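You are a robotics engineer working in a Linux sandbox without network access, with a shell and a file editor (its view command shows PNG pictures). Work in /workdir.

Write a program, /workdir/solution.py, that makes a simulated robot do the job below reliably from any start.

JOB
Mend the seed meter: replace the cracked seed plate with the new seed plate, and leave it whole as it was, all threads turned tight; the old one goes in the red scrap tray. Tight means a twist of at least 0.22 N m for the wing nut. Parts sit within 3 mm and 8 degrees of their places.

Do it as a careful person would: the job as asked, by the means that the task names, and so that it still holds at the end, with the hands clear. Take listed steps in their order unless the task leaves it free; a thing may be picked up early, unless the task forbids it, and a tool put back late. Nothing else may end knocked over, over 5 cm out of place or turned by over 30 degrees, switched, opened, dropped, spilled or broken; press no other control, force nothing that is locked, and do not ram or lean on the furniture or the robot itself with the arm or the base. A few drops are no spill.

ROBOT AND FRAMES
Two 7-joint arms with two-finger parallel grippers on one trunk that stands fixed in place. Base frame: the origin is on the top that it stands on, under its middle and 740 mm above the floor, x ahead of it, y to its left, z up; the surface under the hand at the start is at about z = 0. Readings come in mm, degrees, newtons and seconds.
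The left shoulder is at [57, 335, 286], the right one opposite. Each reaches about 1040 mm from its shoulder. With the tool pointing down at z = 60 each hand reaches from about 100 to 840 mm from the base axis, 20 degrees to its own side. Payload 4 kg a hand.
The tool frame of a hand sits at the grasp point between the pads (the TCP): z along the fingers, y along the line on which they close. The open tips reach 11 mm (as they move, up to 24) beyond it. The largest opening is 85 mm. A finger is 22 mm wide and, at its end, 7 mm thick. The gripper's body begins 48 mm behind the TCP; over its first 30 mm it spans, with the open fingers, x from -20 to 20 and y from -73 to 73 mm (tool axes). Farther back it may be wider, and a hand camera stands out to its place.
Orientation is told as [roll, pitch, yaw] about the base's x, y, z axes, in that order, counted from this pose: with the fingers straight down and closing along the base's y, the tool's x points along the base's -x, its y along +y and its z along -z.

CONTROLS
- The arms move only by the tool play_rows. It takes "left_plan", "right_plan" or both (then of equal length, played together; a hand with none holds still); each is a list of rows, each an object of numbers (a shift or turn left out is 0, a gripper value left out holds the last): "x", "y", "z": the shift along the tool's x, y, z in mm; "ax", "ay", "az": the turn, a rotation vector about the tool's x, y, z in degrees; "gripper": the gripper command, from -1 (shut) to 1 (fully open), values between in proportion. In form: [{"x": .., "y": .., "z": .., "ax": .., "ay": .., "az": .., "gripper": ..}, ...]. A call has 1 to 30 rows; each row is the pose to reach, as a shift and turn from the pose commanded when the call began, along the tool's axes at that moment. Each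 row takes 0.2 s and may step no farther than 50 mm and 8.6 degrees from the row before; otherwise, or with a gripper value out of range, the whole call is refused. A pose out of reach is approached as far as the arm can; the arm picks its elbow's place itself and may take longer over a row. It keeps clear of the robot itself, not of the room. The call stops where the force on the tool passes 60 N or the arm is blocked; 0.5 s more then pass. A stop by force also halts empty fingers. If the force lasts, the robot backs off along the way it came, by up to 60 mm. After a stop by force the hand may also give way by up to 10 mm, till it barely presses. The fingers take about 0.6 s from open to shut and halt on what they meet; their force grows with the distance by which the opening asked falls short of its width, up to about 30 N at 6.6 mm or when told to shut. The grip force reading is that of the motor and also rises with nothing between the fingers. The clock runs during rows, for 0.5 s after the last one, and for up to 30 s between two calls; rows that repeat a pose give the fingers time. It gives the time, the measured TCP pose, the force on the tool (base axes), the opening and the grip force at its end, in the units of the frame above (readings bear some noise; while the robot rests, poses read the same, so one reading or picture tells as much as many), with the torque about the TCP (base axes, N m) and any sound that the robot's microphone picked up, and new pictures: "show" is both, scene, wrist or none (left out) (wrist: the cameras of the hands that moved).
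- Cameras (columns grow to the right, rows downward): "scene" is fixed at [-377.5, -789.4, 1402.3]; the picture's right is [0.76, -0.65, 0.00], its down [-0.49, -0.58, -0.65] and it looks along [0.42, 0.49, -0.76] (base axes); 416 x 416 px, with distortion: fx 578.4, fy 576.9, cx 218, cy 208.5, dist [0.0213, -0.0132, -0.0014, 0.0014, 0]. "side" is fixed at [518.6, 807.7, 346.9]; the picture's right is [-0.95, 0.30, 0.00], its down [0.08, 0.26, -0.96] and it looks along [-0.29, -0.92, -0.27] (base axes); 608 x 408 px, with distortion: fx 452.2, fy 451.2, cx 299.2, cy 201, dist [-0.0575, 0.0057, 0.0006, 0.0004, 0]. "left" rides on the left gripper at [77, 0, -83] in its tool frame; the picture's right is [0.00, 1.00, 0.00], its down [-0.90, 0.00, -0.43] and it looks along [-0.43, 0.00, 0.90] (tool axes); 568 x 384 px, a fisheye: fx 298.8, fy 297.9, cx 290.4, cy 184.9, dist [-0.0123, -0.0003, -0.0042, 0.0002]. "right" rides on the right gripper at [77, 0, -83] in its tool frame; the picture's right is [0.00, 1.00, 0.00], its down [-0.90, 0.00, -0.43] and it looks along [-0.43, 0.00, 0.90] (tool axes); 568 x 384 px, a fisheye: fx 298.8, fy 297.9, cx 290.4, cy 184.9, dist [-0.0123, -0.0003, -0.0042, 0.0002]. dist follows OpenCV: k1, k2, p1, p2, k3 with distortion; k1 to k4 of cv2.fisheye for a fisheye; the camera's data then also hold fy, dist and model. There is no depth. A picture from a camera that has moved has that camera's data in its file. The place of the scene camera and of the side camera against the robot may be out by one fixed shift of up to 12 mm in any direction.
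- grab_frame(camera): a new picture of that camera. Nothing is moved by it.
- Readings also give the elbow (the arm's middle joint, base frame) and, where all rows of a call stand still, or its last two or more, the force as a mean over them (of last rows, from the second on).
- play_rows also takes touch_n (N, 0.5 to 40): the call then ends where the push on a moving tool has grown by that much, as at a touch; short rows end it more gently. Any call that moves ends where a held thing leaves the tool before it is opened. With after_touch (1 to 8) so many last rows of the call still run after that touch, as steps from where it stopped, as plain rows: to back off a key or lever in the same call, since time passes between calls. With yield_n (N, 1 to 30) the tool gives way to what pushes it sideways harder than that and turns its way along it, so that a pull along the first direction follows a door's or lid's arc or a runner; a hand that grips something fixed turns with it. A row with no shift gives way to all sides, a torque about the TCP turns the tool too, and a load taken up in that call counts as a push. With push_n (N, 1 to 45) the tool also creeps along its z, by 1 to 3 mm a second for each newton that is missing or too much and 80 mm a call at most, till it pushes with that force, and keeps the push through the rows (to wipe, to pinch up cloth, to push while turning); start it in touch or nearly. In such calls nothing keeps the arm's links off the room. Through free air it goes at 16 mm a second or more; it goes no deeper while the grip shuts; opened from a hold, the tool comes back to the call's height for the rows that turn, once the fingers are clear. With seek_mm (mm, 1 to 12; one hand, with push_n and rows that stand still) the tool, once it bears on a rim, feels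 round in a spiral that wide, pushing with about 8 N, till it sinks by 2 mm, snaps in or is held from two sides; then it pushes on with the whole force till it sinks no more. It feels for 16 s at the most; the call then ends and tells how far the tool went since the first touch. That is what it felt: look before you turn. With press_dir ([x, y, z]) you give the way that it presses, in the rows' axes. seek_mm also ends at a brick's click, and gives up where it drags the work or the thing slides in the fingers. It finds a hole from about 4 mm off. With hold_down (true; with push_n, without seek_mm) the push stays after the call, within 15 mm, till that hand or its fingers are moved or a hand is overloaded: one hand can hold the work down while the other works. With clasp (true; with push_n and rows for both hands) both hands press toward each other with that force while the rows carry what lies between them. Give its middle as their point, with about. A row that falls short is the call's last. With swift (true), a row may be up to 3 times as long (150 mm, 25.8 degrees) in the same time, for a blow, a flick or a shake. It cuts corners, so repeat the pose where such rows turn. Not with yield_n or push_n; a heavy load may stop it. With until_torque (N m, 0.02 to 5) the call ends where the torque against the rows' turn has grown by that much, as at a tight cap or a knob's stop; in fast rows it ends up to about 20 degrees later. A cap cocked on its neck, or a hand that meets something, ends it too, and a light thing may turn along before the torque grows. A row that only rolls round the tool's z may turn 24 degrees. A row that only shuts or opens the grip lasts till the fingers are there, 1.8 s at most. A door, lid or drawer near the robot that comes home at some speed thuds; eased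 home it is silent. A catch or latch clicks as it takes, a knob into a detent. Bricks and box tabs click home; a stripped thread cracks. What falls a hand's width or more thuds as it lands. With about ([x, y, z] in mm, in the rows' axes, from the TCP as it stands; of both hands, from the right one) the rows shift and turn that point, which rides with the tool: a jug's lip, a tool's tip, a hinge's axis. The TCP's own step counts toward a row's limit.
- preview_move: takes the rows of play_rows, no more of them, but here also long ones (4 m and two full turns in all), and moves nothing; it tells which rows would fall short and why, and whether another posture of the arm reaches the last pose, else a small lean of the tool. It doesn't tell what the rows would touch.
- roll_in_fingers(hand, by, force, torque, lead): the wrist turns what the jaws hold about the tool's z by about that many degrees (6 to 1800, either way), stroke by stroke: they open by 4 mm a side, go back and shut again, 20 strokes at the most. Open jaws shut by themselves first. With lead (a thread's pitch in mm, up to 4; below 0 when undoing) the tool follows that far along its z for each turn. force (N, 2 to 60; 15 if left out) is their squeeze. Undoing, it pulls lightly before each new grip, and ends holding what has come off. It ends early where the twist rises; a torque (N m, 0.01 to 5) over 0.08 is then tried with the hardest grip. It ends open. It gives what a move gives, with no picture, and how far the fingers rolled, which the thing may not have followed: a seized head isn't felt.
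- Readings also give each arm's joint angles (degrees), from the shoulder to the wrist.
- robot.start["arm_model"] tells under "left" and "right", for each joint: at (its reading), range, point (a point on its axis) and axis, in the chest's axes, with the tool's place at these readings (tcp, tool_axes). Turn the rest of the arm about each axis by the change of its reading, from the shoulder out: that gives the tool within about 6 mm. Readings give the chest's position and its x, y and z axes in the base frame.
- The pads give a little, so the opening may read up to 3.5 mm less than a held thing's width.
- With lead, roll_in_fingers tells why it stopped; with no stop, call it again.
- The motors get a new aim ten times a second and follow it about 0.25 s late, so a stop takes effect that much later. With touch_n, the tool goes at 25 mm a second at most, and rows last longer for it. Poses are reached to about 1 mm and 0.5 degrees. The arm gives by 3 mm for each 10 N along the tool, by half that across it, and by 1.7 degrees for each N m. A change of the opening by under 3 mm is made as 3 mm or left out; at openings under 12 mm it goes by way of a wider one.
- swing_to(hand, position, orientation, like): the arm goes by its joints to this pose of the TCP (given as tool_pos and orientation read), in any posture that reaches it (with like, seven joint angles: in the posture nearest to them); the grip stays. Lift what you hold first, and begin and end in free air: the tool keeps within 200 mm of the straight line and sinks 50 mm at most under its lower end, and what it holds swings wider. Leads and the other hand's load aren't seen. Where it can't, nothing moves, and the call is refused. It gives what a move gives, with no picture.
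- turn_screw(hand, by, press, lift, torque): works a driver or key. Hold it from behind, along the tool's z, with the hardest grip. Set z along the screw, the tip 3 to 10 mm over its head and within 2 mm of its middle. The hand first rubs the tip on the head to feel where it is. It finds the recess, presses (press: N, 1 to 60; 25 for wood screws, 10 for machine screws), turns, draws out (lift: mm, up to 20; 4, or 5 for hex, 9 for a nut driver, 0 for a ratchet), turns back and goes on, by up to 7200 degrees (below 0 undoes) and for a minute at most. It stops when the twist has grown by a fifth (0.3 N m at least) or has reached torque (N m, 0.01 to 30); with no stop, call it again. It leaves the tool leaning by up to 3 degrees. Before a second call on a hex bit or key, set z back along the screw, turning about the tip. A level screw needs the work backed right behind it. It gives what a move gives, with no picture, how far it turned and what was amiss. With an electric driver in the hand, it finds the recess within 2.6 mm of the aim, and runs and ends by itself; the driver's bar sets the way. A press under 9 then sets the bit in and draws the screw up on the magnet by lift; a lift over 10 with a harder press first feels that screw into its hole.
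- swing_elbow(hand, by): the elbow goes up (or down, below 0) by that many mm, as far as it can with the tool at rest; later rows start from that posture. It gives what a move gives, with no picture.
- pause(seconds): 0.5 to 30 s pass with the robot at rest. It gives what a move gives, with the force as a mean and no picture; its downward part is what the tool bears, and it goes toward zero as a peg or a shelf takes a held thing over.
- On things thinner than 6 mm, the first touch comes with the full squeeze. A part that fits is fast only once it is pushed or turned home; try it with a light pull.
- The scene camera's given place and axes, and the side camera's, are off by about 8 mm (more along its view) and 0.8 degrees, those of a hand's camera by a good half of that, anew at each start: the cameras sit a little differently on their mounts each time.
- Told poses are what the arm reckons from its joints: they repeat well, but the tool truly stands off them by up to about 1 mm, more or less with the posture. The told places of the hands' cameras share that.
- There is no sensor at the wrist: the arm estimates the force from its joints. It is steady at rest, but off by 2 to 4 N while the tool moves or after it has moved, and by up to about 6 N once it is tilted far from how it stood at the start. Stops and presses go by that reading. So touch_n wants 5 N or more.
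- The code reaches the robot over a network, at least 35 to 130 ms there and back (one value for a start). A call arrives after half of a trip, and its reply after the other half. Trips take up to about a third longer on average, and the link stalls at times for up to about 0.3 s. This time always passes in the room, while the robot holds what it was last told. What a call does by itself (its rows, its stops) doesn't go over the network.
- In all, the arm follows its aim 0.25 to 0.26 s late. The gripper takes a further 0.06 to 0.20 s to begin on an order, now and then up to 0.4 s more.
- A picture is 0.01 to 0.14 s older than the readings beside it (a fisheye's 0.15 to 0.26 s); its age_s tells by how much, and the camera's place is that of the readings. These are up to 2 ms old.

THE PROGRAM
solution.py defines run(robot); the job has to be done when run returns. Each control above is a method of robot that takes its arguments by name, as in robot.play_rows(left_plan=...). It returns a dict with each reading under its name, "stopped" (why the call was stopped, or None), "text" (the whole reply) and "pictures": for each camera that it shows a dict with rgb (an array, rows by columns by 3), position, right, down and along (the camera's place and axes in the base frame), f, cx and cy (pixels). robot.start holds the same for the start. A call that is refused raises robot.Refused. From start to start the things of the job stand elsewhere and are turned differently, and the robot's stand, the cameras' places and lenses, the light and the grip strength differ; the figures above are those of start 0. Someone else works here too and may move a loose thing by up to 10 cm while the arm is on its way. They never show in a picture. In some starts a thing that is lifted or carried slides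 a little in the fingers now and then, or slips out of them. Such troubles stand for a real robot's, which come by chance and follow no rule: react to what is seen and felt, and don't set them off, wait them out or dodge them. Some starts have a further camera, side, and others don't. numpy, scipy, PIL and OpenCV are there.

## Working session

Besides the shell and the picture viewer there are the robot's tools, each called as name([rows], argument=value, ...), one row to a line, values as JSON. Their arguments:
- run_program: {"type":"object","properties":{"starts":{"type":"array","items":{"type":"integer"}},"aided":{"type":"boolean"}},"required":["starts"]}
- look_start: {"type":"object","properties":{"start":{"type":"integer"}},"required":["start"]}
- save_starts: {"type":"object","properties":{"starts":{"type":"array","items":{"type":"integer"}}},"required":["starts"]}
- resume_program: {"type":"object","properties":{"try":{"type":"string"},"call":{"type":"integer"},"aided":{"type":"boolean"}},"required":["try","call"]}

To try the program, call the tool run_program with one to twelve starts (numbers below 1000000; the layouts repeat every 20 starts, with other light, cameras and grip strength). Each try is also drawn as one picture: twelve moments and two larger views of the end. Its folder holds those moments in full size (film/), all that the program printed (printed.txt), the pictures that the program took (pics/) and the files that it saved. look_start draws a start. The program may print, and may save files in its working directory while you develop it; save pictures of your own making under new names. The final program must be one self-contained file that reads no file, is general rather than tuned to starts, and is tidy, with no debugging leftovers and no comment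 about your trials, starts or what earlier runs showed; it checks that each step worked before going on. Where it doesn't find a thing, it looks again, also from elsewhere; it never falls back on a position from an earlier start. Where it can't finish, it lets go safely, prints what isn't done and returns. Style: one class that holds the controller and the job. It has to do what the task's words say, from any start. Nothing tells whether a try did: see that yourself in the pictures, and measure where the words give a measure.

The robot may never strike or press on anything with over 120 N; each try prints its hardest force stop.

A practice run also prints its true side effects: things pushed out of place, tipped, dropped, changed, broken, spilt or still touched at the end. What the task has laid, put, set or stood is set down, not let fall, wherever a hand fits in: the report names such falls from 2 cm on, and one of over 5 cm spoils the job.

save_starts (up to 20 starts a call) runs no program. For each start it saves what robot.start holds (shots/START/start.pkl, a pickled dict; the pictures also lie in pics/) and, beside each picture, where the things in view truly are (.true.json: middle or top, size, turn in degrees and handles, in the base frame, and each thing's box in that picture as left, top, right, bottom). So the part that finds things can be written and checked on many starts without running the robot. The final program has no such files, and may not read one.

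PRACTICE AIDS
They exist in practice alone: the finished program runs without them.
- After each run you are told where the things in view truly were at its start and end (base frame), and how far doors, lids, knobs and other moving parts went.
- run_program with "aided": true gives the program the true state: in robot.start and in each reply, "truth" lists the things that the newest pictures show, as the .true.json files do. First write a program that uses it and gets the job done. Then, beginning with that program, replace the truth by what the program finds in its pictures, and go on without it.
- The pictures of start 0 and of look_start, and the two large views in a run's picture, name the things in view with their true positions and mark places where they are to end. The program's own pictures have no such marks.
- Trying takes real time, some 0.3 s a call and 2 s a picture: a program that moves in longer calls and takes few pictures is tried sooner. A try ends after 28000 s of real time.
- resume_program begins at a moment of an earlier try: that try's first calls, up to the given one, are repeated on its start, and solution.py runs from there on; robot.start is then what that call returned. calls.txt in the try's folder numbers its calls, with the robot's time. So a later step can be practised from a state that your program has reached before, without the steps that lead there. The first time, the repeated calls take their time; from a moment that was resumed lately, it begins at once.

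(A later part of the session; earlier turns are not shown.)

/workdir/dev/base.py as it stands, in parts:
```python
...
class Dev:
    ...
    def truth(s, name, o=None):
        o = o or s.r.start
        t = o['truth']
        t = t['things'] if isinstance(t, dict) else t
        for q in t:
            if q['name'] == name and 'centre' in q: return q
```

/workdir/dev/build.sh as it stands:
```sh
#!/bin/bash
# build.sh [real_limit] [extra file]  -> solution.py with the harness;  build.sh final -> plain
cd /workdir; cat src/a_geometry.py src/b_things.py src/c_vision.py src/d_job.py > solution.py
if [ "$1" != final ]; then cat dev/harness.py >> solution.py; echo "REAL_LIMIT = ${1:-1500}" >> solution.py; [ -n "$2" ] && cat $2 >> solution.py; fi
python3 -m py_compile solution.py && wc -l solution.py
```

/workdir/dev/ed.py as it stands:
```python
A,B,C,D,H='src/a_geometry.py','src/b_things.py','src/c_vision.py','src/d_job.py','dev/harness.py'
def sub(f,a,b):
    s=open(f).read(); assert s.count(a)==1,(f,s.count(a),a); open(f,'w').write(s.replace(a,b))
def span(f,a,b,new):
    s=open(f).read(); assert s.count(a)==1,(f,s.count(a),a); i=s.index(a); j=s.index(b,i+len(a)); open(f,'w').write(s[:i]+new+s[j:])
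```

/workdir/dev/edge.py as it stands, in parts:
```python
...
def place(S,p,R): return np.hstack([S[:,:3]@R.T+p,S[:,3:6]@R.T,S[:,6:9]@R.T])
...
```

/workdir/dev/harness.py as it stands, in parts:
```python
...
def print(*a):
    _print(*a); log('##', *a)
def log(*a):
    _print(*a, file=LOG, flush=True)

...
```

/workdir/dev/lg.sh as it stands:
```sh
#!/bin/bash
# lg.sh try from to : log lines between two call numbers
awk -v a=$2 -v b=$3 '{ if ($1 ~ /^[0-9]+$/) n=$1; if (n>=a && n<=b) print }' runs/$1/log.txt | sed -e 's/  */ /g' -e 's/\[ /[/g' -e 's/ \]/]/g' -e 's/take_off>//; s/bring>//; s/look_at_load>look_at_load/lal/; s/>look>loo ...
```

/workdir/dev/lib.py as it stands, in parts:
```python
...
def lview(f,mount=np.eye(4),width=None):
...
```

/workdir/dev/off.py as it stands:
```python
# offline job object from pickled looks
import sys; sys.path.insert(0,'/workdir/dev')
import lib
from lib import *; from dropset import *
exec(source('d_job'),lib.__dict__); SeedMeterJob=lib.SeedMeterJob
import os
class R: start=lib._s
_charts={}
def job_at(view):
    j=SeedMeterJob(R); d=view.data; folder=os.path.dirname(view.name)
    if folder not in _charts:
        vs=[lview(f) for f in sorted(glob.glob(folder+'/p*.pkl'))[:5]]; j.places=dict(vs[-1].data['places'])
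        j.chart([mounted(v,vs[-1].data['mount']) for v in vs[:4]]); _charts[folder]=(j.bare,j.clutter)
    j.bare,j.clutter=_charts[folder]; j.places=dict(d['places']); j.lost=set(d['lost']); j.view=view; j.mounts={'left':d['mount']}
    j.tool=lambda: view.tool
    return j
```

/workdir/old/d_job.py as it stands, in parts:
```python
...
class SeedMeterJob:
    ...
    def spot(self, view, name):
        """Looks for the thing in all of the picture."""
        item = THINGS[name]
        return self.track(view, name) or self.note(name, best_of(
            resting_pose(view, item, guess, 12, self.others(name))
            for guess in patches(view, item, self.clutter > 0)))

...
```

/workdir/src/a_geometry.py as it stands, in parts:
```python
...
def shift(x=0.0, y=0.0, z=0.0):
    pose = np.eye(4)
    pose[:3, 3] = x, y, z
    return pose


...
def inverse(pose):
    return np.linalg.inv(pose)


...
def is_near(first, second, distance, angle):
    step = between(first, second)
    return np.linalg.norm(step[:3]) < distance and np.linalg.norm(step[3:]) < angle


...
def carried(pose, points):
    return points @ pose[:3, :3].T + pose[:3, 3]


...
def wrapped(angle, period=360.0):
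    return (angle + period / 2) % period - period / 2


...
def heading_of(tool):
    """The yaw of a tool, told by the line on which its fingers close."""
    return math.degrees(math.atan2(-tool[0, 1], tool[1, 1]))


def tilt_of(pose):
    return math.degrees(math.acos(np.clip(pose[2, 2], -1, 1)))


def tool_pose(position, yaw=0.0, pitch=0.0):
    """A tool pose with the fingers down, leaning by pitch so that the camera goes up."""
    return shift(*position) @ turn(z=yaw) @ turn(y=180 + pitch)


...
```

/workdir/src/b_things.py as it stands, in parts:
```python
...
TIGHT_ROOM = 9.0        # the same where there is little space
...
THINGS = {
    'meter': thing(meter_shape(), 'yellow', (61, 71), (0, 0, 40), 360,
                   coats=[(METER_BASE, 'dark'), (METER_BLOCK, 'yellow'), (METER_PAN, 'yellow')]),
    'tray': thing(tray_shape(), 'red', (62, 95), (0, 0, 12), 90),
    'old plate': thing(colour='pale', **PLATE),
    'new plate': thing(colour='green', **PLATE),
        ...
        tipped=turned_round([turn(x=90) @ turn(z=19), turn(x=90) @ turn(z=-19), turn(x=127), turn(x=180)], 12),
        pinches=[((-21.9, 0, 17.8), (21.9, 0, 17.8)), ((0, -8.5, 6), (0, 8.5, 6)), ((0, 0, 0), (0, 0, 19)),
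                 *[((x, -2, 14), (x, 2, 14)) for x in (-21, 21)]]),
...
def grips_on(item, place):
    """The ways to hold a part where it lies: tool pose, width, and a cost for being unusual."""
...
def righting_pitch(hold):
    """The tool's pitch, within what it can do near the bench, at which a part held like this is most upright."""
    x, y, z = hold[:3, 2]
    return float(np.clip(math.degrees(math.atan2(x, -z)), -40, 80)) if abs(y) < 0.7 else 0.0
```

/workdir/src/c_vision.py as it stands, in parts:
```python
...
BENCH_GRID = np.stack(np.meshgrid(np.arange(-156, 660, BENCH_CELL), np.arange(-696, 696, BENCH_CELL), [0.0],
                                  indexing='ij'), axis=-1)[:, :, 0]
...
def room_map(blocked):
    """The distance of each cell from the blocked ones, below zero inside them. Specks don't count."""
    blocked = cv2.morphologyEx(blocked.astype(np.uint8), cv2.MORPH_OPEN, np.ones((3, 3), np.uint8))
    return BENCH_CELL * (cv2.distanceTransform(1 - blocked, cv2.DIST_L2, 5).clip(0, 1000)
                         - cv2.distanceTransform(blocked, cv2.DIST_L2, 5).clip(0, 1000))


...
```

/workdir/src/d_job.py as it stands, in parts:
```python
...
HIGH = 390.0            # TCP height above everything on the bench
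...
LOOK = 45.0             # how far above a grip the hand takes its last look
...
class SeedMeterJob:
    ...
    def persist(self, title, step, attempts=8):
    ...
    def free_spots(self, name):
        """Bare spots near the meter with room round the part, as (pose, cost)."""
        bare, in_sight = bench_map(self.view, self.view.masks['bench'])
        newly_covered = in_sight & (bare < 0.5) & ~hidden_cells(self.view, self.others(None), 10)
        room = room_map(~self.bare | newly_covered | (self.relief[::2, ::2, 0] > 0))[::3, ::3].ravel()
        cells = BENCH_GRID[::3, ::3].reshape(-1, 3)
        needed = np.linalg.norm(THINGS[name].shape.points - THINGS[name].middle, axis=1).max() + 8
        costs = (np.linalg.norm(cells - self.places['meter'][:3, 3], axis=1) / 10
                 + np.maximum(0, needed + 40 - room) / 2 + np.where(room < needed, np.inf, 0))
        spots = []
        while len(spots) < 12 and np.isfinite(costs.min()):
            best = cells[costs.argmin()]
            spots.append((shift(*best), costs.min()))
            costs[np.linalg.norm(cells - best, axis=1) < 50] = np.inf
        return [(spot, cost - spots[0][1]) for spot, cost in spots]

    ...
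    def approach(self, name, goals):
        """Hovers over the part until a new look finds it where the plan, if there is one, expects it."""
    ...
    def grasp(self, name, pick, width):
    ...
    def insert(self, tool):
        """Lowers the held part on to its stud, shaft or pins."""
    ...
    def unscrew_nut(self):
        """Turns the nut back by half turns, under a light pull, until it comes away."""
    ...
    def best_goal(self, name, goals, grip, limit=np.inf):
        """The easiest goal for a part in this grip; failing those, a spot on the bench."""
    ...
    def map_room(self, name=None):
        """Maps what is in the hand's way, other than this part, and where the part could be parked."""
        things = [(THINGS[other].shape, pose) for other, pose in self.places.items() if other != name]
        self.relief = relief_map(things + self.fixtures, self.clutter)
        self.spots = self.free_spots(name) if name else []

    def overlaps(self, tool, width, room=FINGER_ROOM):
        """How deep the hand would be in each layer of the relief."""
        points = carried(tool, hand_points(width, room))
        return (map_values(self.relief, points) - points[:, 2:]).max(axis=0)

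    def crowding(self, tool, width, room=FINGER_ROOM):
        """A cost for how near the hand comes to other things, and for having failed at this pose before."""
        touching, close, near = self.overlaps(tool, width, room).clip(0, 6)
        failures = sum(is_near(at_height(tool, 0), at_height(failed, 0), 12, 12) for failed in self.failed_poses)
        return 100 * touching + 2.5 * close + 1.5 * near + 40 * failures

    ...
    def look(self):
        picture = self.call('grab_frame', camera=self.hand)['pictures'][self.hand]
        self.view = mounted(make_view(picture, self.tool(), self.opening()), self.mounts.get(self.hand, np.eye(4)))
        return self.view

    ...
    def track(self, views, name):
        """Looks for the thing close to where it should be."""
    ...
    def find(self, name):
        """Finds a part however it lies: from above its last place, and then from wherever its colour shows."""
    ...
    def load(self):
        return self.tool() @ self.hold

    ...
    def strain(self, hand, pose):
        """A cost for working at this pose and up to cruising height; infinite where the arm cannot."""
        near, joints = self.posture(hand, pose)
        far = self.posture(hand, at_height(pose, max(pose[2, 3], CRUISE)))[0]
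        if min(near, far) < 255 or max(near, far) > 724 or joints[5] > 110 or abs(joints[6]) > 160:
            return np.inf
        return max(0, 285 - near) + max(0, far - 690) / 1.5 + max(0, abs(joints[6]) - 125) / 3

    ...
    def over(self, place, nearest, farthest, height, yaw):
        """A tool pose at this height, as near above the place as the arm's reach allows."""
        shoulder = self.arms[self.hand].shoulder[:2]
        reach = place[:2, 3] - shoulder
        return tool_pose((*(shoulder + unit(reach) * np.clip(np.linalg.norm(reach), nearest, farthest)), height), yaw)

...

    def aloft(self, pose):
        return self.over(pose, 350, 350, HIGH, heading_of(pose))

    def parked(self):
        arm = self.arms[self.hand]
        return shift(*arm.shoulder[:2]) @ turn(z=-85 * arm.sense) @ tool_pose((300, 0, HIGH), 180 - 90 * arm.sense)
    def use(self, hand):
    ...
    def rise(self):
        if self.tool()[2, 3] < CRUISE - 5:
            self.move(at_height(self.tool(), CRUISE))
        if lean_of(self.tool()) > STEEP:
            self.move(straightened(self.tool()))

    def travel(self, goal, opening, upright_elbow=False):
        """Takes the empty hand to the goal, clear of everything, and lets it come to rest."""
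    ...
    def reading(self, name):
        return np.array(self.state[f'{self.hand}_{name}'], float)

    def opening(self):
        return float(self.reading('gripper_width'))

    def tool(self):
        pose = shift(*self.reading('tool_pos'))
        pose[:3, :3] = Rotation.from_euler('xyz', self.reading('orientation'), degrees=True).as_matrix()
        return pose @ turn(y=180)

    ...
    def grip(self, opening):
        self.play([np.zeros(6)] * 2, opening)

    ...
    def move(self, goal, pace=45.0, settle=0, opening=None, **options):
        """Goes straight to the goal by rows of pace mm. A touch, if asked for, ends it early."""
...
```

```bash
cd /workdir && for c in 12:115 12:191 12:265 16:573 24:117 5:110 5:144 12:134 12:210 12:249 24:101 5:128 16:322 16:367 16:539; do s=${c%:*}; n=${c#*:}; echo "--- $c"; dev/lg.sh 019_start$s $((n-3)) $n 260 | grep -v LOOK | sed -e 's/J \[[^]]*\]//' -e 's/carry>//' | sed -n '1p;3,4p'; done
```

```text
--- 12:115
 note nut 0.86 [191.9 -57.3 9.2] yaw 161.6 tilt 91.4 ('err', ([0.8, -0.3, -0.1]), 2.0, 90)
114 323.1 grasp>move r [192.4 -39.3 22.7] [0. 0.1 -88.6] w 66.1 F [0.7 -0.5 -0.5] Tz 0.37  
115 324.8 grasp>grip r [192.2 -39.2 23.4] [-0.1 0.1 -88.6] w 42.9 F [0.3 -1.2 -1.5] Tz 0.15  
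--- 12:191
 note nut 0.85 [245.5 283.4 9.2] yaw -54.7 tilt 90.3 ('err', ([1.3, -0.7, 0.1]), -34.0, 90)
190 461.9 grasp>move r [237.4 270.7 24.1] [-0.1 -7.9 54.4] w 66.4 F [0.6 -1.7 -1.2] Tz 0.21  
191 463.2 grasp>grip r [237.4 270.7 23.8] [-0.1 -8.5 54.4] w 43.2 F [-1. -1.6 -1.5] Tz -0.02  
--- 12:265
 note nut 0.78 [210.6 277.6 9.5] yaw -125.0 tilt 91.5 ('err', ([1. , -0.4, 0.2]), -105.0, 90)
264 636.8 grasp>move r [193.6 282.5 23.4] [0.2 0. 163.8] w 66.4 F [1.1 0.6 -0.4] Tz 0.05  
265 638.7 grasp>grip r [193.6 282.5 23.5] [0.2 0. 163.8] w 43.2 F [0.7 0.8 -0.2] Tz 0.02  
--- 16:573
 note nut 0.82 [124.3 118.3 10.3] yaw 61.3 tilt 92.6 ('err', ([0.2, 0.7, 0.8]), 81.0, 90)
572 1410.5 grasp>move r [142.5 115.1 22.7] [0.2 -0.1 171.5] w 66.5 F [0.5 -1. -0.6] Tz -0.05  
573 1412.3 grasp>grip r [142.5 115.1 22.6] [0.3 -0.1 171.5] w 43.2 F [0.4 -1. -0.3] Tz -0.04  
--- 24:117
 note nut 0.77 [77.3 -98.8 9.6] yaw 163.6 tilt 88.5 ('err', ([0.8, 0.1, 0.9]), 145.0, 90)
116 309.2 grasp>move l [88.2 -84. 22.4] [-0.1 -0.1 -124.7] w 65.9 F [1.4 -0.2 2.6] Tz 0.03  
117 310.6 grasp>grip l [87.4 -84.3 22.4] [-0.1 0. -124.8] w 43.2 F [2.3 0.9 1.5] Tz 0.01  
--- 5:110
 note nut 0.84 [341.3 211.2 9.1] yaw 138.4 tilt 90.0 ('err', ([0.9, 0.5, 0.1]), 120.0, 90)
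109 300.6 grasp>move l [356.9 220.1 23.4] [0.4 -0.1 -150.6] w 66.6 F [1.5 1.2 -1.1] Tz -0.04  
110 302.4 grasp>grip l [357. 220. 23.6] [0.4 -0.1 -150.6] w 42.9 F [1.5 1.3 -1.] Tz -0.05  
--- 5:144
 note nut 0.81 [371.7 299.9 9.4] yaw -59.0 tilt 90.3 ('err', ([0.7, -0.7, 0.3]), 140.0, 90)
143 381.7 grasp>move l [360.4 285.4 22.7] [-0.1 -0.4 50.2] w 66.6 F [1.2 1.2 -0.3] Tz 0.08  
144 383.5 grasp>grip l [360.4 285.4 22.8] [-0.1 -0.4 50.2] w 43.2 F [1.1 1.2 -0.3] Tz 0.08  
--- 12:134
 note nut 0.85 [205.4 -44.2 8.7] yaw 166.4 tilt 90.1 ('err', ([0.3, -1.3, -0.4]), 6.0, 90)
133 353.4 grasp>move r [204. -27.8 23.2] [-0.1 0.1 -84.4] w 66.1 F [-0.5 -2.4 -2.5] Tz 0.23  
134 355.3 grasp>grip r [203.9 -27.1 25.3] [0.1 0. -84.3] w 17.1 F [-2.3 -1.2 5.6] Tz 0.0  MOVED nut [204.0, -32.0, 9.0]->[204.0, -32.0, 20.0] yaw -22.0 tilt 80
--- 12:210
 note nut 0.86 [173. 246.8 9.6] yaw 99.0 tilt 92.0 ('err', ([1.6, -0.9, 0.2]), -60.0, 90)
209 511.8 grasp>move r [188.2 255.2 22.8] [-0.3 0. -150.4] w 66.1 F [1.4 -0.8 -0.5] Tz 0.21  
210 513.8 grasp>grip r [188.9 255. 24.6] [-0.4 0.4 -150.8] w 17.1 F [3.3 -1.5 2.1] Tz 0.08  MOVED nut [181.0, 253.0, 9.0]->[178.0, 250.0, 20.0] yaw -105.0 tilt 76
--- 12:249
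 note nut 0.82 [230.9 276.7 8.7] yaw 75.2 tilt 89.9 ('err', ([0.8, -0.4, -0.2]), -85.0, 90)
248 591.2 grasp>move r [248.3 277.5 23.6] [-0.3 0.2 -176.4] w 66.4 F [-0.1 -0.9 -3.2] Tz 0.13  
249 593.1 grasp>grip r [249.7 278.3 24.6] [-0.4 -0.1 -176.4] w 17.1 F [-0.1 -0.2 2.6] Tz 0.08  MOVED nut [241.0, 278.0, 9.0]->[238.0, 278.0, 20.0] yaw -132.0 tilt 72
--- 24:101
 note nut 0.73 [62. -112. 9.3] yaw -42.5 tilt 90.2 ('err', ([0.3, -0.2, 0.3]), 119.0, 90)
100 272.5 grasp>move l [46.4 -120.7 23.6] [-0.2 0.1 29.7] w 66.4 F [0.5 -0.7 0.9] Tz 0.18  
101 273.9 grasp>grip l [46.9 -121. 24.4] [-0.1 0. 29.7] w 16.7 F [0.5 -0.5 1.7] Tz 0.08  stopped in row 2 (left hand): the held thing left the tool; the commanded pose is now the MOVED nut [52.0, -117.0, 9.0]->[57.0, -115.0, 20.
--- 5:128
 note nut 0.88 [375.1 286.4 9.5] yaw -35.6 tilt 90.9 ('err', ([0.9, -0.2, 0.3]), 164.0, 90)
127 333.9 grasp>move l [369.7 269.3 23.9] [-0.1 0.1 74.] w 66.6 F [0.1 0.7 -1.5] Tz 0.07  
128 335.8 grasp>grip l [370.7 269. 24.8] [-0.4 0.2 74.] w 17.3 F [1.1 1.5 0.1] Tz -0.11  stopped in row 2 (left hand): the held thing left the tool; the commanded pose is now the MOVED nut [371.0, 276.0, 9.0]->[374.0, 279.0, 20.0]
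--- 16:322
 note nut 0.82 [117.9 166.1 8.6] yaw 10.4 tilt 89.8 ('err', ([0.2, 0.5, -0.4]), 29.0, 90)
321 584.6 grasp>move r [128.8 146. 23.6] [0.3 -0.1 118.9] w 66.5 F [0.4 0. -0.8] Tz 0.02  
322 586.4 grasp>grip r [128.6 145.9 24.] [0.1 -0.2 118.5] w 0.0 F [-1.3 -1.3 2.9] Tz -0.14  MOVED nut [123.0, 156.0, 9.0]->[113.0, 211.0, 8.0] yaw 6.0 tilt 129
--- 16:367
 note nut 0.88 [102.7 262.9 9.3] yaw -8.9 tilt 90.8 ('err', ([-0.5, 0.1, 0.1]), 9.0, 90)
366 691.0 grasp>move r [106.6 238.4 24.9] [-0.1 -39.9 99.5] w 66.0 F [0.7 -1.5 0.] Tz -0.14  
367 692.6 grasp>grip r [106.9 238.8 25.2] [0.3 -39.8 99.2] w 0.0 F [-0.4 -2.3 0.9] Tz -0.18  MOVED nut [105.0, 252.0, 9.0]->[103.0, 278.0, 9.0] yaw -25.0 tilt 90
--- 16:539
 note nut 0.90 [111.4 105.1 9.] yaw 18.2 tilt 90.5 ('err', ([0.3, 0.1, -0.1]), -1.0, 90)
538 1311.2 grasp>move l [111.8 84.7 24.9] [-0.1 -8.2 90.] w 66.5 F [-0.5 0.6 1.1] Tz 0.05  
539 1313.1 grasp>grip l [111.4 84.3 25.3] [-0.1 -8. 89.9] w 0.0 F [-0.4 0.8 2.5] Tz 0.06  MOVED nut [111.0, 94.0, 9.0]->[131.0, 120.0, 9.0] yaw 82.0 tilt 90
```

```bash
cd /workdir && grep -E "plan nut|note nut|goal nut|^##|grasp>grip" runs/019_start12/log.txt | sed -e 's/  */ /g' -e 's/J \[[^]]*\]//' -e 's/F \[[^]]*\]//' | cut -c1-190 | sed -n '5,80p'
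```

```text
## DROP nut put_down 56 [148. 92. 9.] 90
## take off the wing nut: the nut slipped out of the fingers
 note nut 0.84 [388.7 183. 8.7] yaw 170.1 tilt 88.6 ('err', array([-0.9, 0.9, -0. ]), 8.0, 90)
 note nut 0.78 [388.1 182.7 11.1] yaw 172.1 tilt 94.7 ('err', array([-1.3, 0.5, 1.2]), 8.0, 90)
 plan nut left pick [384.4 191.7 27.8] 7 pitch -8 w 19 cost 59 cpu 0.3
 note nut 0.70 [388.3 181.7 11. ] yaw 171.6 tilt 94.3 ('err', array([-1.1, -0.4, 1.2]), 8.0, 90)
82 253.8 bring>carry>grasp>grip l [384.8 190.8 27.7] [ 0. -8.1 7. ] w 20.0  Tz 0.16  
 goal nut set_down [192.8 -46.2 26.4] 0 pitch 0 tilt 94 cost 198
 note nut 0.80 [191. -56. 8.9] yaw 161.7 tilt 91.7 ('err', array([-0.2, 1. , -0.4]), 2.0, 90)
 plan nut right pick [190.7 -38.2 23.1] -88 pitch 0 w 44 cost 82 cpu 1.0
 note nut 0.86 [191.9 -57.3 9.2] yaw 161.6 tilt 91.4 ('err', array([ 0.8, -0.3, -0.1]), 2.0, 90)
115 324.8 bring>carry>grasp>grip r [192.2 -39.2 23.4] [ -0.1 0.1 -88.6] w 42.9  Tz 0.15  
## DROP nut lift 117 [ -37. -131. 9.] 90
## take off the wing nut: the nut slipped out of the fingers
 note nut 0.85 [205.5 -43.8 8.3] yaw 165.4 tilt 90.1 ('err', array([ 0.4, -0.9, -0.7]), 6.0, 90)
 plan nut right pick [203.7 -26.1 23.1] -84 pitch 0 w 44 cost 70 cpu 0.5
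 note nut 0.85 [205.4 -44.2 8.7] yaw 166.4 tilt 90.1 ('err', array([ 0.3, -1.3, -0.4]), 6.0, 90)
134 355.3 bring>carry>grasp>grip r [203.9 -27.1 25.3] [ 0.1 0. -84.3] w 17.1  Tz 0.0  MOVED nut [204.0, -32.0, 9.0]->[204.0, -32.0, 20.0] yaw -22.0 tilt 80
## take off the wing nut: the fingers missed the nut
 note nut 0.81 [211. -64. 8.7] yaw -31.1 tilt 90.1 ('err', array([ 1. , -0.8, -0.3]), -10.0, 90)
 plan nut right pick [204.3 -72.4 28.1] 169 pitch 0 w 19 cost 93 cpu 0.2
 note nut 0.82 [211.1 -64.3 9.1] yaw -31.2 tilt 90.0 ('err', array([ 1. , -1.1, 0.1]), -10.0, 90)
150 382.2 bring>carry>grasp>grip r [203.4 -73. 28.5] [ 0. 0.1 168.6] w 21.2  Tz 0.22  
## take off the wing nut: the nut slipped out of the fingers
 note nut 0.83 [200.9 -67.1 8.7] yaw -57.2 tilt 89.6 ('err', array([ 0.3, 0.1, -0.2]), -36.0, 90)
 plan nut right pick [191.2 -71.7 28.1] -37 pitch 0 w 19 cost 94 cpu 0.2
 note nut 0.88 [200.7 -67.5 9.2] yaw -55.8 tilt 89.4 ('err', array([ 0.1, -0.4, 0.4]), -36.0, 90)
168 415.0 bring>carry>grasp>grip r [191.8 -71.8 28.8] [ 0.1 0.1 -36.5] w 21.2  Tz 0.05  
 goal nut set_down [235.1 277.7 28.8] -30 pitch 0 tilt 89 cost 162
 note nut 0.82 [245.4 283.6 8.6] yaw -56.3 tilt 90.3 ('err', array([ 1. , -0.3, -0.5]), -34.0, 90)
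 plan nut right pick [236.6 271.4 24.5] 54 pitch -8 w 44 cost 108 cpu 0.4
 note nut 0.85 [245.5 283.4 9.2] yaw -54.7 tilt 90.3 ('err', array([ 1.3, -0.7, 0.1]), -34.0, 90)
191 463.2 bring>carry>grasp>grip r [237.4 270.7 23.8] [-0.1 -8.5 54.4] w 43.2  Tz -0.02  
## DROP nut lift 193 [-60. 154. 9.] 90
## take off the wing nut: the nut slipped out of the fingers
 note nut 0.76 [172.3 247.8 8.9] yaw 98.6 tilt 92.3 ('err', array([ 0.9, 0.1, -0.6]), -60.0, 90)
 plan nut right pick [187.9 256.3 23.1] -150 pitch 0 w 44 cost 60 cpu 0.3
 note nut 0.86 [173. 246.8 9.6] yaw 99.0 tilt 92.0 ('err', array([ 1.6, -0.9, 0.2]), -60.0, 90)
210 513.8 bring>carry>grasp>grip r [188.9 255. 24.6] [ -0.4 0.4 -150.8] w 17.1  Tz 0.08  MOVED nut [181.0, 253.0, 9.0]->[178.0, 250.0, 20.0] yaw -105.0 tilt 76
## take off the wing nut: the fingers missed the nut
 note nut 0.84 [164.8 226.4 9.3] yaw 118.3 tilt 89.5 ('err', array([1.7, 0. , 0.4]), -80.0, 90)
 plan nut right pick [175.3 220.4 27.7] -81 pitch 24 w 19 cost 35 cpu 0.3
 note nut 0.76 [164.5 225.9 9.3] yaw 118.5 tilt 89.5 ('err', array([ 1.4, -0.4, 0.4]), -80.0, 90)
226 542.8 bring>carry>grasp>grip r [174.7 220.3 28.1] [ 0.1 24.3 -81.5] w 19.7  Tz 0.29  
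 goal nut set_down [240.1 277. 28.7] -90 pitch 0 tilt 91 cost 170
 note nut 0.76 [230.7 277.3 8.4] yaw 73.7 tilt 89.9 ('err', array([ 0.7, -0.1, -0.6]), -85.0, 90)
 plan nut right pick [248.5 278.3 23.1] -177 pitch 0 w 44 cost 55 cpu 0.4
 note nut 0.82 [230.9 276.7 8.7] yaw 75.2 tilt 89.9 ('err', array([ 0.8, -0.4, -0.2]), -85.0, 90)
249 593.1 bring>carry>grasp>grip r [249.7 278.3 24.6] [ -0.4 -0.1 -176.4] w 17.1  Tz 0.08  MOVED nut [241.0, 278.0, 9.0]->[238.0, 278.0, 20.0] yaw -132.0 tilt 72
## take off the wing nut: the fingers missed the nut
 note nut 0.79 [210.7 277.9 9.4] yaw -126.5 tilt 92.1 ('err', array([ 1.2, 0.1, -0. ]), -105.0, 90)
 plan nut right pick [193.7 283.1 23.1] 164 pitch 0 w 44 cost 52 cpu 0.4
 note nut 0.78 [210.6 277.6 9.5] yaw -125.0 tilt 91.5 ('err', array([ 1. , -0.4, 0.2]), -105.0, 90)
265 638.7 bring>carry>grasp>grip r [193.6 282.5 23.5] [ 0.2 0. 163.8] w 43.2  Tz 0.02  
## DROP nut lift 267 [-17. 185. 9.] 90
## take off the wing nut: the nut slipped out of the fingers
## Not done: take off the wing nut, take off the cone, take off the brush, put the cracked plate in the scrap tray, fit the new plate, fit the brush, fit the cone, put on and tighten the win
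## sim 646.7 real 1154 calls 271
```

```bash
cd /workdir && dev/lg.sh 019_start11 60 70 200 | cut -c1-200; echo ...; dev/lg.sh 019_start11 140 150 220;  echo ...; dev/lg.sh 019_start11 228 240 220
```

```text
60 170.7 carry>approach>travel>move l [25.8 -17.9 389.7] [0.3 0.2 120.3] w 39.1 F [-0.4 -0.3 -0.4] Tz 0.08 J [116 4 23 87 -2 89 -33] 
61 175.5 carry>approach>travel>swing l [173. -1.4 390.2] [0. 0. 60.4] w 39.1 F [-0.8 -0.6 -0.7] Tz 0.06 J [75 5 4 86 0 89 49] 
62 177.3 carry>approach>travel>move l [189.9 -49.8 170.2] [0.1 -0.1 60.4] w 74.5 F [0.7 -0.2 -0.7] Tz 0.01 J [68 22 -4 107 2 51 47] 
63 178.4 carry>approach>travel>move l [189.9 -50.4 126.1] [0. 0. 60.4] w 74.5 F [0. -0.4 0.8] Tz 0.01 J [69 26 -2 110 1 44 47] 
64 LOOK carry>approach
 note cone 0.79 [189.9 -49.5 58.] yaw 0.1 tilt 0.3 ('err', ([-0.1, 0.4, -0.]), -90.0, 0)
65 179.4 carry>grasp>move l [189.7 -49.4 110.3] [0. 0. 60.4] w 74.5 F [-0.4 0. 0.4] Tz 0.01 J [69 28 -2 111 2 41 47] 
66 181.3 carry>grasp>move l [190. -49.5 81.] [0.4 -0.1 59.9] w 74.5 F [-0.9 -1. 0.7] Tz 0.2 J [69 32 -3 113 2 36 48] 
67 183.0 carry>grasp>grip l [190.1 -49.7 81.2] [0.3 -0.1 59.9] w 52.0 F [-1.1 -0.8 0.9] Tz 0.19 J [69 31 -2 113 2 36 47] 
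68 LOOK carry>lift
69 carry>lift>move EXC play_rows was refused: row 2 steps farther than a row can; nothing moved 
## take off the cone: play_rows was refused: row 2 steps farther than a row can; nothing moved
70 184.4 free_hand>grip l [190.1 -49.7 81.2] [0.3 -0.1 59.9] w 66.3 F [-1. -0.9 0.8] Tz 0.18 J [69 31 -2 113 2 36 47] 
...
140 329.0 carry>lift>move l [243.6 -59.4 128.3] [0. -1.7 -2.1] w 52.0 F [-0.3 -0.8 -0.3] Tz -0.05 J [66 28 1 106 2 45 116] load-err [-0.5 0.4 -0.] tilt 2/2
141 LOOK lal load-err [-0.5 0.4 -0.] tilt 2/2
 load brush [0.1 -0.2 0.1] [-0.1 0. -0.1] at [244.1 -59.1 104.3] yaw -1.9 tilt 1.7
 goal brush set_down [-13.5 -216.2 25.2] 0 pitch 0 tilt 0 cost 7
142 332.8 carry>put_down>move l [-12.6 -216. 125.9] [0. -0.2 0.1] w 52.0 F [0.6 0.2 0.3] Tz 0.08 J [98 42 1 79 0 59 83] load-err [-0.3 0.2 -0.2] tilt 0/0
143 334.6 carry>put_down>set_down>move l [-14.4 -216. 43.6] [-0.1 0. 0.1] w 52.0 F [-0.6 -2. 0.1] Tz -0.03 J [97 49 0 83 0 48 82] load-err [-0.1 0.1 0.6] tilt 0/0
144 337.0 carry>put_down>set_down>move l [-13.4 -217. 26.] [-0.3 0.4 0.] w 52.0 F [-0.4 -1.3 0.7] Tz 0.04 J [97 50 0 84 0 46 83] stopped in row 8 (left hand): the force on the tool changed by as much as was asked; the c 
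145 338.3 carry>put_down>release>grip l [-13.3 -216.6 26.1] [0. 0. 0.] w 74.1 F [-0.2 -0.7 -0.3] Tz 0.03 J [98 50 0 83 0 46 83] MOVED brush [-26.0, -217.0, 9.0]->[-26.0, -217.0, 8.0] yaw -90.0 tilt 3
146 339.9 carry>put_down>release>move l [-13.8 -216.9 85.8] [0. 0. 0.] w 74.1 F [-0.1 -1. -0.3] Tz 0.08 J [97 45 0 81 0 54 82] 
147 LOOK carry>put_down
 note brush 0.93 [-13.7 -217.1 0.9] yaw 0.4 tilt 1.7 ('err', ([-0. , -0.2, 0.3]), -90.0, 3)
== put the cracked plate in the scrap tray 339.9 call 147
 note tray 0.94 [213. -335.6 -0.3] yaw 0.9 tilt 0.4 ('err', ([3. , 4.4, -0.8]), -90.0, 0)
 plan old plate left pick [188. -47.1 68.3] 120 pitch 8 w 33.6 cost 17 cpu 0.6
148 341.7 approach>travel>rise>move l [-13.5 -216.2 170.2] [0. 0. 0.] w 74.1 F [0.2 -1. -0.6] Tz 0.01 J [97 39 0 76 0 65 82] 
149 343.7 carry>approach>travel>move l [13.4 -24.1 384.4] [-0.2 0. 0.] w 74.1 F [-0.4 -1.2 0.] Tz 0.07 J [96 6 -2 86 0 88 82] 
150 344.4 carry>approach>travel>move l [13.4 -24.2 384.5] [0. 0. 0.] w 74.1 F [-0.5 -1.4 0.] Tz 0.08 J [96 6 -2 86 0 88 82] 
...
228 LOOK lal load-err [-0.4 0.5 0.4] tilt 0/0
 load new plate [-0.1 -0. 0.] [0. -0. 0.] at [189.6 -49.3 96.4] yaw -119.5 tilt 0.1
 meter [189.5 -49.7 0.] 0.17
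229 472.3 put_down>insert>line_up>move l [191.1 -52.6 89.7] [-0.2 -8.3 120.5] w 33.7 F [-0.6 -0.6 -0.3] Tz 0.11 J [73 35 4 104 -5 50 -6] load-err [-0.7 0.4 0.7] tilt 0/0
230 LOOK lal load-err [-0.7 0.4 0.7] tilt 0/0
 load new plate [0.2 -0.2 0.] [0. -0. -0.1] at [189.6 -49.6 57.6] yaw -119.4 tilt 0.2
 meter [189.7 -49.8 0.2] 0.10
231 474.5 carry>put_down>insert>move l [191.7 -53.1 68.2] [0. -8. 120.4] w 33.7 F [-1. -0.1 -0.2] Tz 0.14 J [72 37 4 105 -5 46 -6] stopped in row 6 (left hand): the force on the tool changed by as much as was asked; the 
232 475.9 carry>put_down>release>grip l [191.7 -53.1 68.1] [0. -8. 120.4] w 56.1 F [-1.2 0. 0.2] Tz 0.13 J [72 37 4 105 -5 46 -6] 
233 477.6 carry>put_down>release>move l [191.8 -52.4 128.3] [0. -8. 120.4] w 56.1 F [-0.8 -1.2 0.] Tz 0.01 J [72 31 4 102 -4 55 -7] 
234 LOOK carry>put_down
 note new plate 0.90 [189.9 -50. 35.9] yaw -119.5 tilt 0.2 ('err', ([-0.1, 1. , -0.1]), -150.0, 0)
== fit the brush 477.6 call 234
 plan brush left pick [-13. -217.2 24.4] 0 pitch 2 w 52 cost 5 cpu 0.3
235 479.0 approach>travel>rise>move l [191.6 -52.6 170.2] [0. -7.9 120.4] w 56.1 F [-0.3 -0.1 -0.6] Tz 0.05 J [72 27 4 99 -3 62 -8] 
236 480.9 carry>approach>travel>move l [174.1 -1.3 390.2] [-0.1 -0.1 120.4] w 56.1 F [-0.2 -0.6 -0.5] Tz 0.08 J [72 5 2 86 0 89 -11] 
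237 fit>carry>approach>travel>swing EXC swing_to was refused: it found no way there; nothing moved 
## fit the brush: swing_to was refused: it found no way there; nothing moved
 plan brush left pick [-13. -217.2 24.4] 0 pitch 2 w 52 cost 5 cpu 0.2
238 fit>carry>approach>travel>swing EXC swing_to was refused: it found no way there; nothing moved 
## fit the brush: swing_to was refused: it found no way there; nothing moved
 plan brush left pick [-13. -217.2 24.4] 0 pitch 2 w 52 cost 5 cpu 0.4
239 fit>carry>approach>travel>swing EXC swing_to was refused: it found no way there; nothing moved 
## fit the brush: swing_to was refused: it found no way there; nothing moved
 plan brush left pick [-13. -217.2 24.4] 0 pitch 2 w 52 cost 5 cpu 0.4
240 fit>carry>approach>travel>swing EXC swing_to was refused: it found no way there; nothing moved 
## fit the brush: swing_to was refused: it found no way there; nothing moved
 plan brush left pick [-13. -217.2 24.4] 0 pitch 2 w 52 cost 5 cpu 0.2
```

```bash
cd /workdir && cat dev/lib.py | cut -c1-220; ls runs/019_start12/*.pkl | tr '\n' ' ' | sed 's#runs/019_start12/##g'; cat dev/show.py
```

```text
import pickle,glob,sys,time
def source(*names): return ''.join(open(f'/workdir/src/{n}.py').read() for n in names)
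exec(source('a_geometry','b_things','c_vision'),globals())
_s=pickle.load(open('/workdir/shots/0/start.pkl','rb'))
def _tool(st,h):
    T=shift(*st[h+'_tool_pos']); T[:3,:3]=Rotation.from_euler('xyz',st[h+'_orientation'],degrees=True).as_matrix()@np.diag([-1,1,-1.]); return T
CAM=inverse(_tool(_s,'left'))@make_view(_s['pictures']['left'],np.eye(4),85).told
def lview(f,mount=np.eye(4),width=None):
    d=pickle.load(open(f,'rb')); st=d['state']; pic=d['pic']
    if 'tool' in d: T=d['tool']; width=d['width']; mount=d['mount']
    elif 'left_tool_pos' in st:
        h=min(('left','right'),key=lambda h: np.linalg.norm(np.array(st[h+'_tool_pos'])-pic['position'])); T=_tool(st,h); width=st[h+'_gripper_width']
    else: T=None; width=width or 85
    v=mounted(make_view(pic,T,width),mount); v.raw=pic['rgb']; v.name=f; v.width=width
    if T is None: v.tool=v.told@inverse(CAM)
    v.truth={t['name']:t for t in (d.get('truth') or []) if 'centre' in t}; v.data=d
    return v
def overlay(view,shape,pose,others=(),size=400,pad=10,gamma=.7):
    e,b=seen_edges(view,shape,pose,others); uv=project(view,carried(pose,e[:,:3])); al=project(view,carried(pose,shape.points))
    lo=np.clip(al.min(0)-pad,0,[540,360]).astype(int); hi=np.maximum(np.minimum(al.max(0)+pad,[568,384]).astype(int),lo+20)
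    sc=size/max(hi-lo); im=np.ascontiguousarray(view.raw[lo[1]:hi[1],lo[0]:hi[0],::-1]); im=(255*(im/255.)**gamma).astype(np.uint8)
    im=cv2.resize(im,None,fx=sc,fy=sc,interpolation=cv2.INTER_CUBIC)
    for p,k in zip(uv,b): cv2.circle(im,tuple(np.round(((p-lo+.5)*sc-.5)*16).astype(int).tolist()),18,(255,0,255) if k else (255,255,0),-1,cv2.LINE_AA,4)
    cv2.putText(im,getattr(view,'name','')[-26:],(2,12),0,.4,(0,255,255),1)
    return im
def tile(ims,cols,out):
    H=max(i.shape[0] for i in ims);W=max(i.shape[1] for i in ims)
    ims=[cv2.copyMakeBorder(i,0,H-i.shape[0],0,W-i.shape[1],0) for i in ims]
    while len(ims)%cols: ims.append(np.zeros_like(ims[0]))
    cv2.imwrite(out,np.vstack([np.hstack(ims[i:i+cols]) for i in range(0,len(ims),cols)]))
np.set_printoptions(precision=2,suppress=True,linewidth=200)
p006.pkl p010.pkl p012.pkl p014.pkl p016.pkl p053.pkl p055.pkl p064.pkl p066.pkl p068.pkl p072.pkl p074.pkl p076.pkl p079.pkl p083.pkl p085.pkl p095.pkl p097.pkl p099.pkl p105.pkl p107.pkl p109.pkl p112.pkl p116.pkl p124.pkl p126.pkl p128.pkl p131.pkl p140.pkl p142.pkl p144.pkl p147.pkl p151.pkl p158.pkl p160.pkl p162.pkl p165.pkl p169.pkl p171.pkl p181.pkl p183.pkl p185.pkl p188.pkl p192.pkl p200.pkl p202.pkl p204.pkl p207.pkl p216.pkl p218.pkl p220.pkl p223.pkl p227.pkl p229.pkl p239.pkl p241.pkl p243.pkl p246.pkl p255.pkl p257.pkl p259.pkl p262.pkl p266.pkl # show.py out cols scale try:call ...   raw pictures from harness pickles
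import sys, pickle, numpy as np, cv2
out, cols, sc = sys.argv[1], int(sys.argv[2]), float(sys.argv[3]); ims=[]
for a in sys.argv[4:]:
    t,c = a.split(':'); p = pickle.load(open(f'runs/{t}/p{int(c):03d}.pkl','rb'))
    im = cv2.resize(p['pic']['rgb'][:,:,::-1].copy(), None, fx=sc, fy=sc, interpolation=cv2.INTER_CUBIC); cv2.putText(im,a,(5,15),0,0.5,(255,255,255),1); ims.append(im)
while len(ims)%cols: ims.append(ims[0]*0)
cv2.imwrite(out, np.vstack([np.hstack(ims[i:i+cols]) for i in range(0,len(ims),cols)]))
```

```bash
cd /workdir && cat > dev/p3.py <<'EOF'
# why this plan: p3.py try:call name
import sys; sys.path.insert(0,'dev')
from off import *
for a in sys.argv[2:]:
    name=sys.argv[1]; t,c=a.split(':'); v=lview(f'runs/{t}/p{int(c):03d}.pkl'); j=job_at(v); j.lost=set(); 
    j.hand=min(j.arms,key=lambda h: 0); item=THINGS[name]; place=j.places[name]; j.map_room(name)
    print(a,place[:3,3],'axis',place[:3,2],'meter',j.places['meter'][:2,3], 'spots',[(s[:2,3].round().astype(int).tolist(),round(c)) for s,c in j.spots])
    for pick,width,cost in grips_on(item,place):
        pitch=round(math.degrees(math.asin(pick[2,0])))
        if cost>20 or pitch not in (-24,0,24): continue
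        lift=max(0,j.overlaps(pick,width,TIGHT_ROOM)[0]+.5); pk=shift(z=lift)@pick; hold=inverse(pk)@place
        s=f'  w{width} head {heading_of(pick):.0f} pitch {pitch} lift {lift:.1f}'
        if lift<7.5:
            s+=f' crowd {j.crowding(pk,width,TIGHT_ROOM):.0f}/{j.crowding(pk,width):.0f} right {righting_pitch(hold):.0f}'
            for h in j.arms:
                st=j.strain(h,pk); s+=f' | {h[0]} {st:.0f}'
                if np.isfinite(st):
                    g=j.best_goal(name,None,SimpleNamespace(hand=h,pick=pk,hold=hold,width=width)); s+=f' goal {g.cost:.0f}'+(f' t{tilt_of(g.tool@hold):.0f}' if g.tool is not None else '')
        if width in (44,) or pitch==0: print(s)
EOF
OMP_NUM_THREADS=1 python3 dev/p3.py nut 019_start12:147 019_start12:223 019_start21:71
```

```text
019_start12:147 [211.05 -63.99   8.73] axis [-0.19 -0.98 -0.  ] meter [240.69  99.43] spots [([240, 276], 0), ([300, 276], 1), ([180, 276], 1), ([360, 264], 3), ([120, -60], 4), ([264, 324], 5), ([204, 324], 5), ([336, 312], 6), ([84, -96], 7), ([192, -48], 8), ([408, 288], 8), ([252, -48], 9)]
  w44 head -101 pitch -24 lift 26.7
  w44 head -101 pitch 0 lift 30.7
  w44 head -101 pitch 24 lift 31.9
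  w44 head 79 pitch -24 lift 31.9
  w44 head 79 pitch 0 lift 30.7
  w44 head 79 pitch 24 lift 26.7
  w19 head 169 pitch 0 lift 22.7
  w19 head -11 pitch 0 lift 22.7
019_start12:223 [164.79 226.4    9.26] axis [0.99 0.15 0.01] meter [240.69  99.43] spots [([240, 276], 0), ([300, 276], 1), ([180, 276], 1), ([360, 264], 3), ([120, -60], 4), ([264, 324], 5), ([204, 324], 5), ([336, 312], 6), ([84, -96], 7), ([192, -48], 8), ([408, 288], 8), ([252, -48], 9)]
  w44 head 9 pitch -24 lift 14.9
  w44 head 9 pitch 0 lift 12.3
  w44 head 9 pitch 24 lift 11.5
  w44 head -171 pitch -24 lift 11.5
  w44 head -171 pitch 0 lift 12.3
  w44 head -171 pitch 24 lift 14.9
  w19 head -81 pitch 0 lift 606.8
  w19 head 99 pitch 0 lift 0.0 crowd 0/0 right 0 | l inf | r 12 goal 167 t90
019_start21:71 [261.72 117.37   9.12] axis [-0.33 -0.94 -0.01] meter [288.95   0.41] spots [([120, -36], 0), ([120, 48], 0), ([372, 168], 1), ([120, -96], 2), ([156, -156], 3), ([120, 108], 4), ([432, 156], 5), ([408, 204], 6), ([288, -144], 7), ([96, -144], 7), ([348, -144], 8), ([228, -144], 8)]
  w44 head -110 pitch -24 lift 15.5
  w44 head -110 pitch 0 lift 12.6
  w44 head -110 pitch 24 lift 29.6
  w44 head 70 pitch -24 lift 29.6
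  w44 head 70 pitch 0 lift 12.6
  w44 head 70 pitch 24 lift 15.5
  w19 head 161 pitch 0 lift 5.2 crowd 0/9 right 0 | l 0 goal 172 t91 | r 0 goal 172 t91
  w19 head -19 pitch 0 lift 5.2 crowd 0/9 right 0 | l 9 goal 176 t91 | r 0 goal 173 t91
```

```bash
cd /workdir && python3 - <<'EOF'
import sys; sys.path.insert(0,'dev')
from ed import *
sub(D,'''    def aloft(self, pose):
        return self.over(pose, 350, 350, HIGH, heading_of(pose))
''','''    def aloft(self, pose):
        """A pose high up, at an easy reach toward this one and clear of the trunk."""
        pose = self.over(pose, 350, 350, HIGH, heading_of(pose))
        return shift(x=max(0, 140 - pose[0, 3]) * (abs(pose[1, 3]) < 170)) @ pose
''')
sub(D,'''        costs = (np.linalg.norm(cells - self.places['meter'][:3, 3], axis=1) / 10
''','''        costs = (np.linalg.norm(cells - self.places['meter'][:3, 3], axis=1) / 10 + np.maximum(0, 100 - cells[:, 0]) / 3
''')
sub(D,'"""Bare spots near the meter with room round the part, as (pose, cost)."""','"""Bare spots near the meter and ahead of the robot, with room round the part, as (pose, cost)."""')
sub(B,"((0, 0, 0), (0, 0, 19))","((0, 0, 0), (0, 0, 17))")
EOF
cat > dev/pinch.py <<'EOF'

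class Pinch(Dev):
    def tip_over(self):
        if not self.held:
            plan = self.approach('nut', None); self.use(plan.hand); self.grasp('nut', plan.pick, plan.width); self.lift('nut')
        self.map_room('nut')
        room = room_map(~self.bare | (self.relief[::2, ::2, 0] > 0))
        cells = BENCH_GRID.reshape(-1, 3); d = np.linalg.norm(cells[:, :2] - self.arms[self.hand].shoulder[:2], axis=1)
        score = np.where((d > 300) & (d < 520) & (cells[:, 0] > 150), room.ravel(), 0); spot = cells[score.argmax()]
        self.move(tool_pose((*spot[:2], 130), heading_of(self.tool())), pace=30)
        self.move(tool_pose((*spot[:2], 50), heading_of(self.tool()), 45), settle=1)
        self.places['nut'] = self.load(); self.held = None; self.grip(70); self.lost.add('nut'); self.rise()
    def trial(self):
        rng = self.rng
        if 'nut' in self.lost: self.find('nut')
        place = self.places['nut']; item = THINGS['nut']
        if tilt_of(place) < 60: return self.tip_over()
        self.map_room('nut'); room = rng.choice([9, 22]); dz = rng.choice([0, -1.5, -3]); want = rng.choice([-32, -16, 0, 0, 0, 16, 32]); c = rng.choice([20, 20, 40])
        opts = [(pick, w) for pick, w, cost in grips_on(item, place) if w == 44 and cost == c and abs(math.degrees(math.asin(pick[2, 0])) - want) < 1
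                and self.overlaps(pick, w, room)[0] < 7 and self.strain(self.hand, pick) < 30]
        if not opts:
            self.none += 1
            if self.none > 6: self.none = 0; self.tip_over()
            return
        self.none = 0
        near = [o for o in opts if abs(wrapped(heading_of(o[0]) - heading_of(self.tool()))) < 90]
        opts = near if near and rng.random() < 0.85 else opts
        pick, w = opts[rng.integers(len(opts))]; pick = shift(z=self.overlaps(pick, w, room)[0] + 0.5 + dz) @ pick
        self.travel(shift(z=LOOK) @ pick, w + room)
        if not self.track([self.look()], 'nut'): self.lost.add('nut'); return
        if not is_near(place, self.places['nut'], 8, 6): return
        middles = [carried(p, item.middle) for p in (place, self.places['nut'])]; pick = shift(*(middles[1] - middles[0])[:2]) @ pick
        self.move(shift(z=15) @ pick); self.move(pick, pace=5, settle=1, touch_n=8); f0 = self.reading('force')[2]; z0 = self.tool()[2, 3]
        err = carried(self.places['nut'], np.array([0, 0, 11.])) - self.truth['wing nut']['centre']
        self.grip(0); width = self.opening()
        ends = carried(inverse(pick) @ self.places['nut'], np.array([[-21.9, 0, 17.8], [21.9, 0, 17.8]])); axis = (inverse(pick) @ self.places['nut'])[:3, 2]
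        log('TRIAL', f"tilt {tilt_of(place):.0f} room {room} dz {dz} pitch {want} side {np.sign(axis[0]):.0f} aside {ends[:, 0].mean() * np.sign(axis[0]):.0f} z {z0:.1f} f0 {f0:.1f} f1 {self.reading('force')[2]:.1f} w {width} err {err @ pick[:3, 1] * np.sign(ends[ends[:, 2].argmax(), 1]):.1f} after {self.truth['wing nut']['tilt']}")
        self.grip(w + room)
        if width < 38: self.lost.add('nut'); self.move(shift(z=LOOK) @ pick)
    def run(self):
        self.rng = np.random.default_rng(int(self.state['left_tool_pos'][0] * 10)); self.none = 0; self.deadline = 1e9
        self.persist('survey', self.survey); self.persist('unscrew', lambda: (self.unscrew_nut(), self.tip_over()))
        for _ in range(150):
            try: self.trial()
            except RuntimeError as e: log('## trouble', e); self.persist('free', self.free_hand); self.lost.add('nut')

def run(robot):
    job = Pinch(robot)
    try: job.run()
    except SystemError: pass
    except Exception: print(traceback.format_exc()[-600:])
EOF
dev/build.sh 1300 dev/pinch.py
```

```text
1701 solution.py
```

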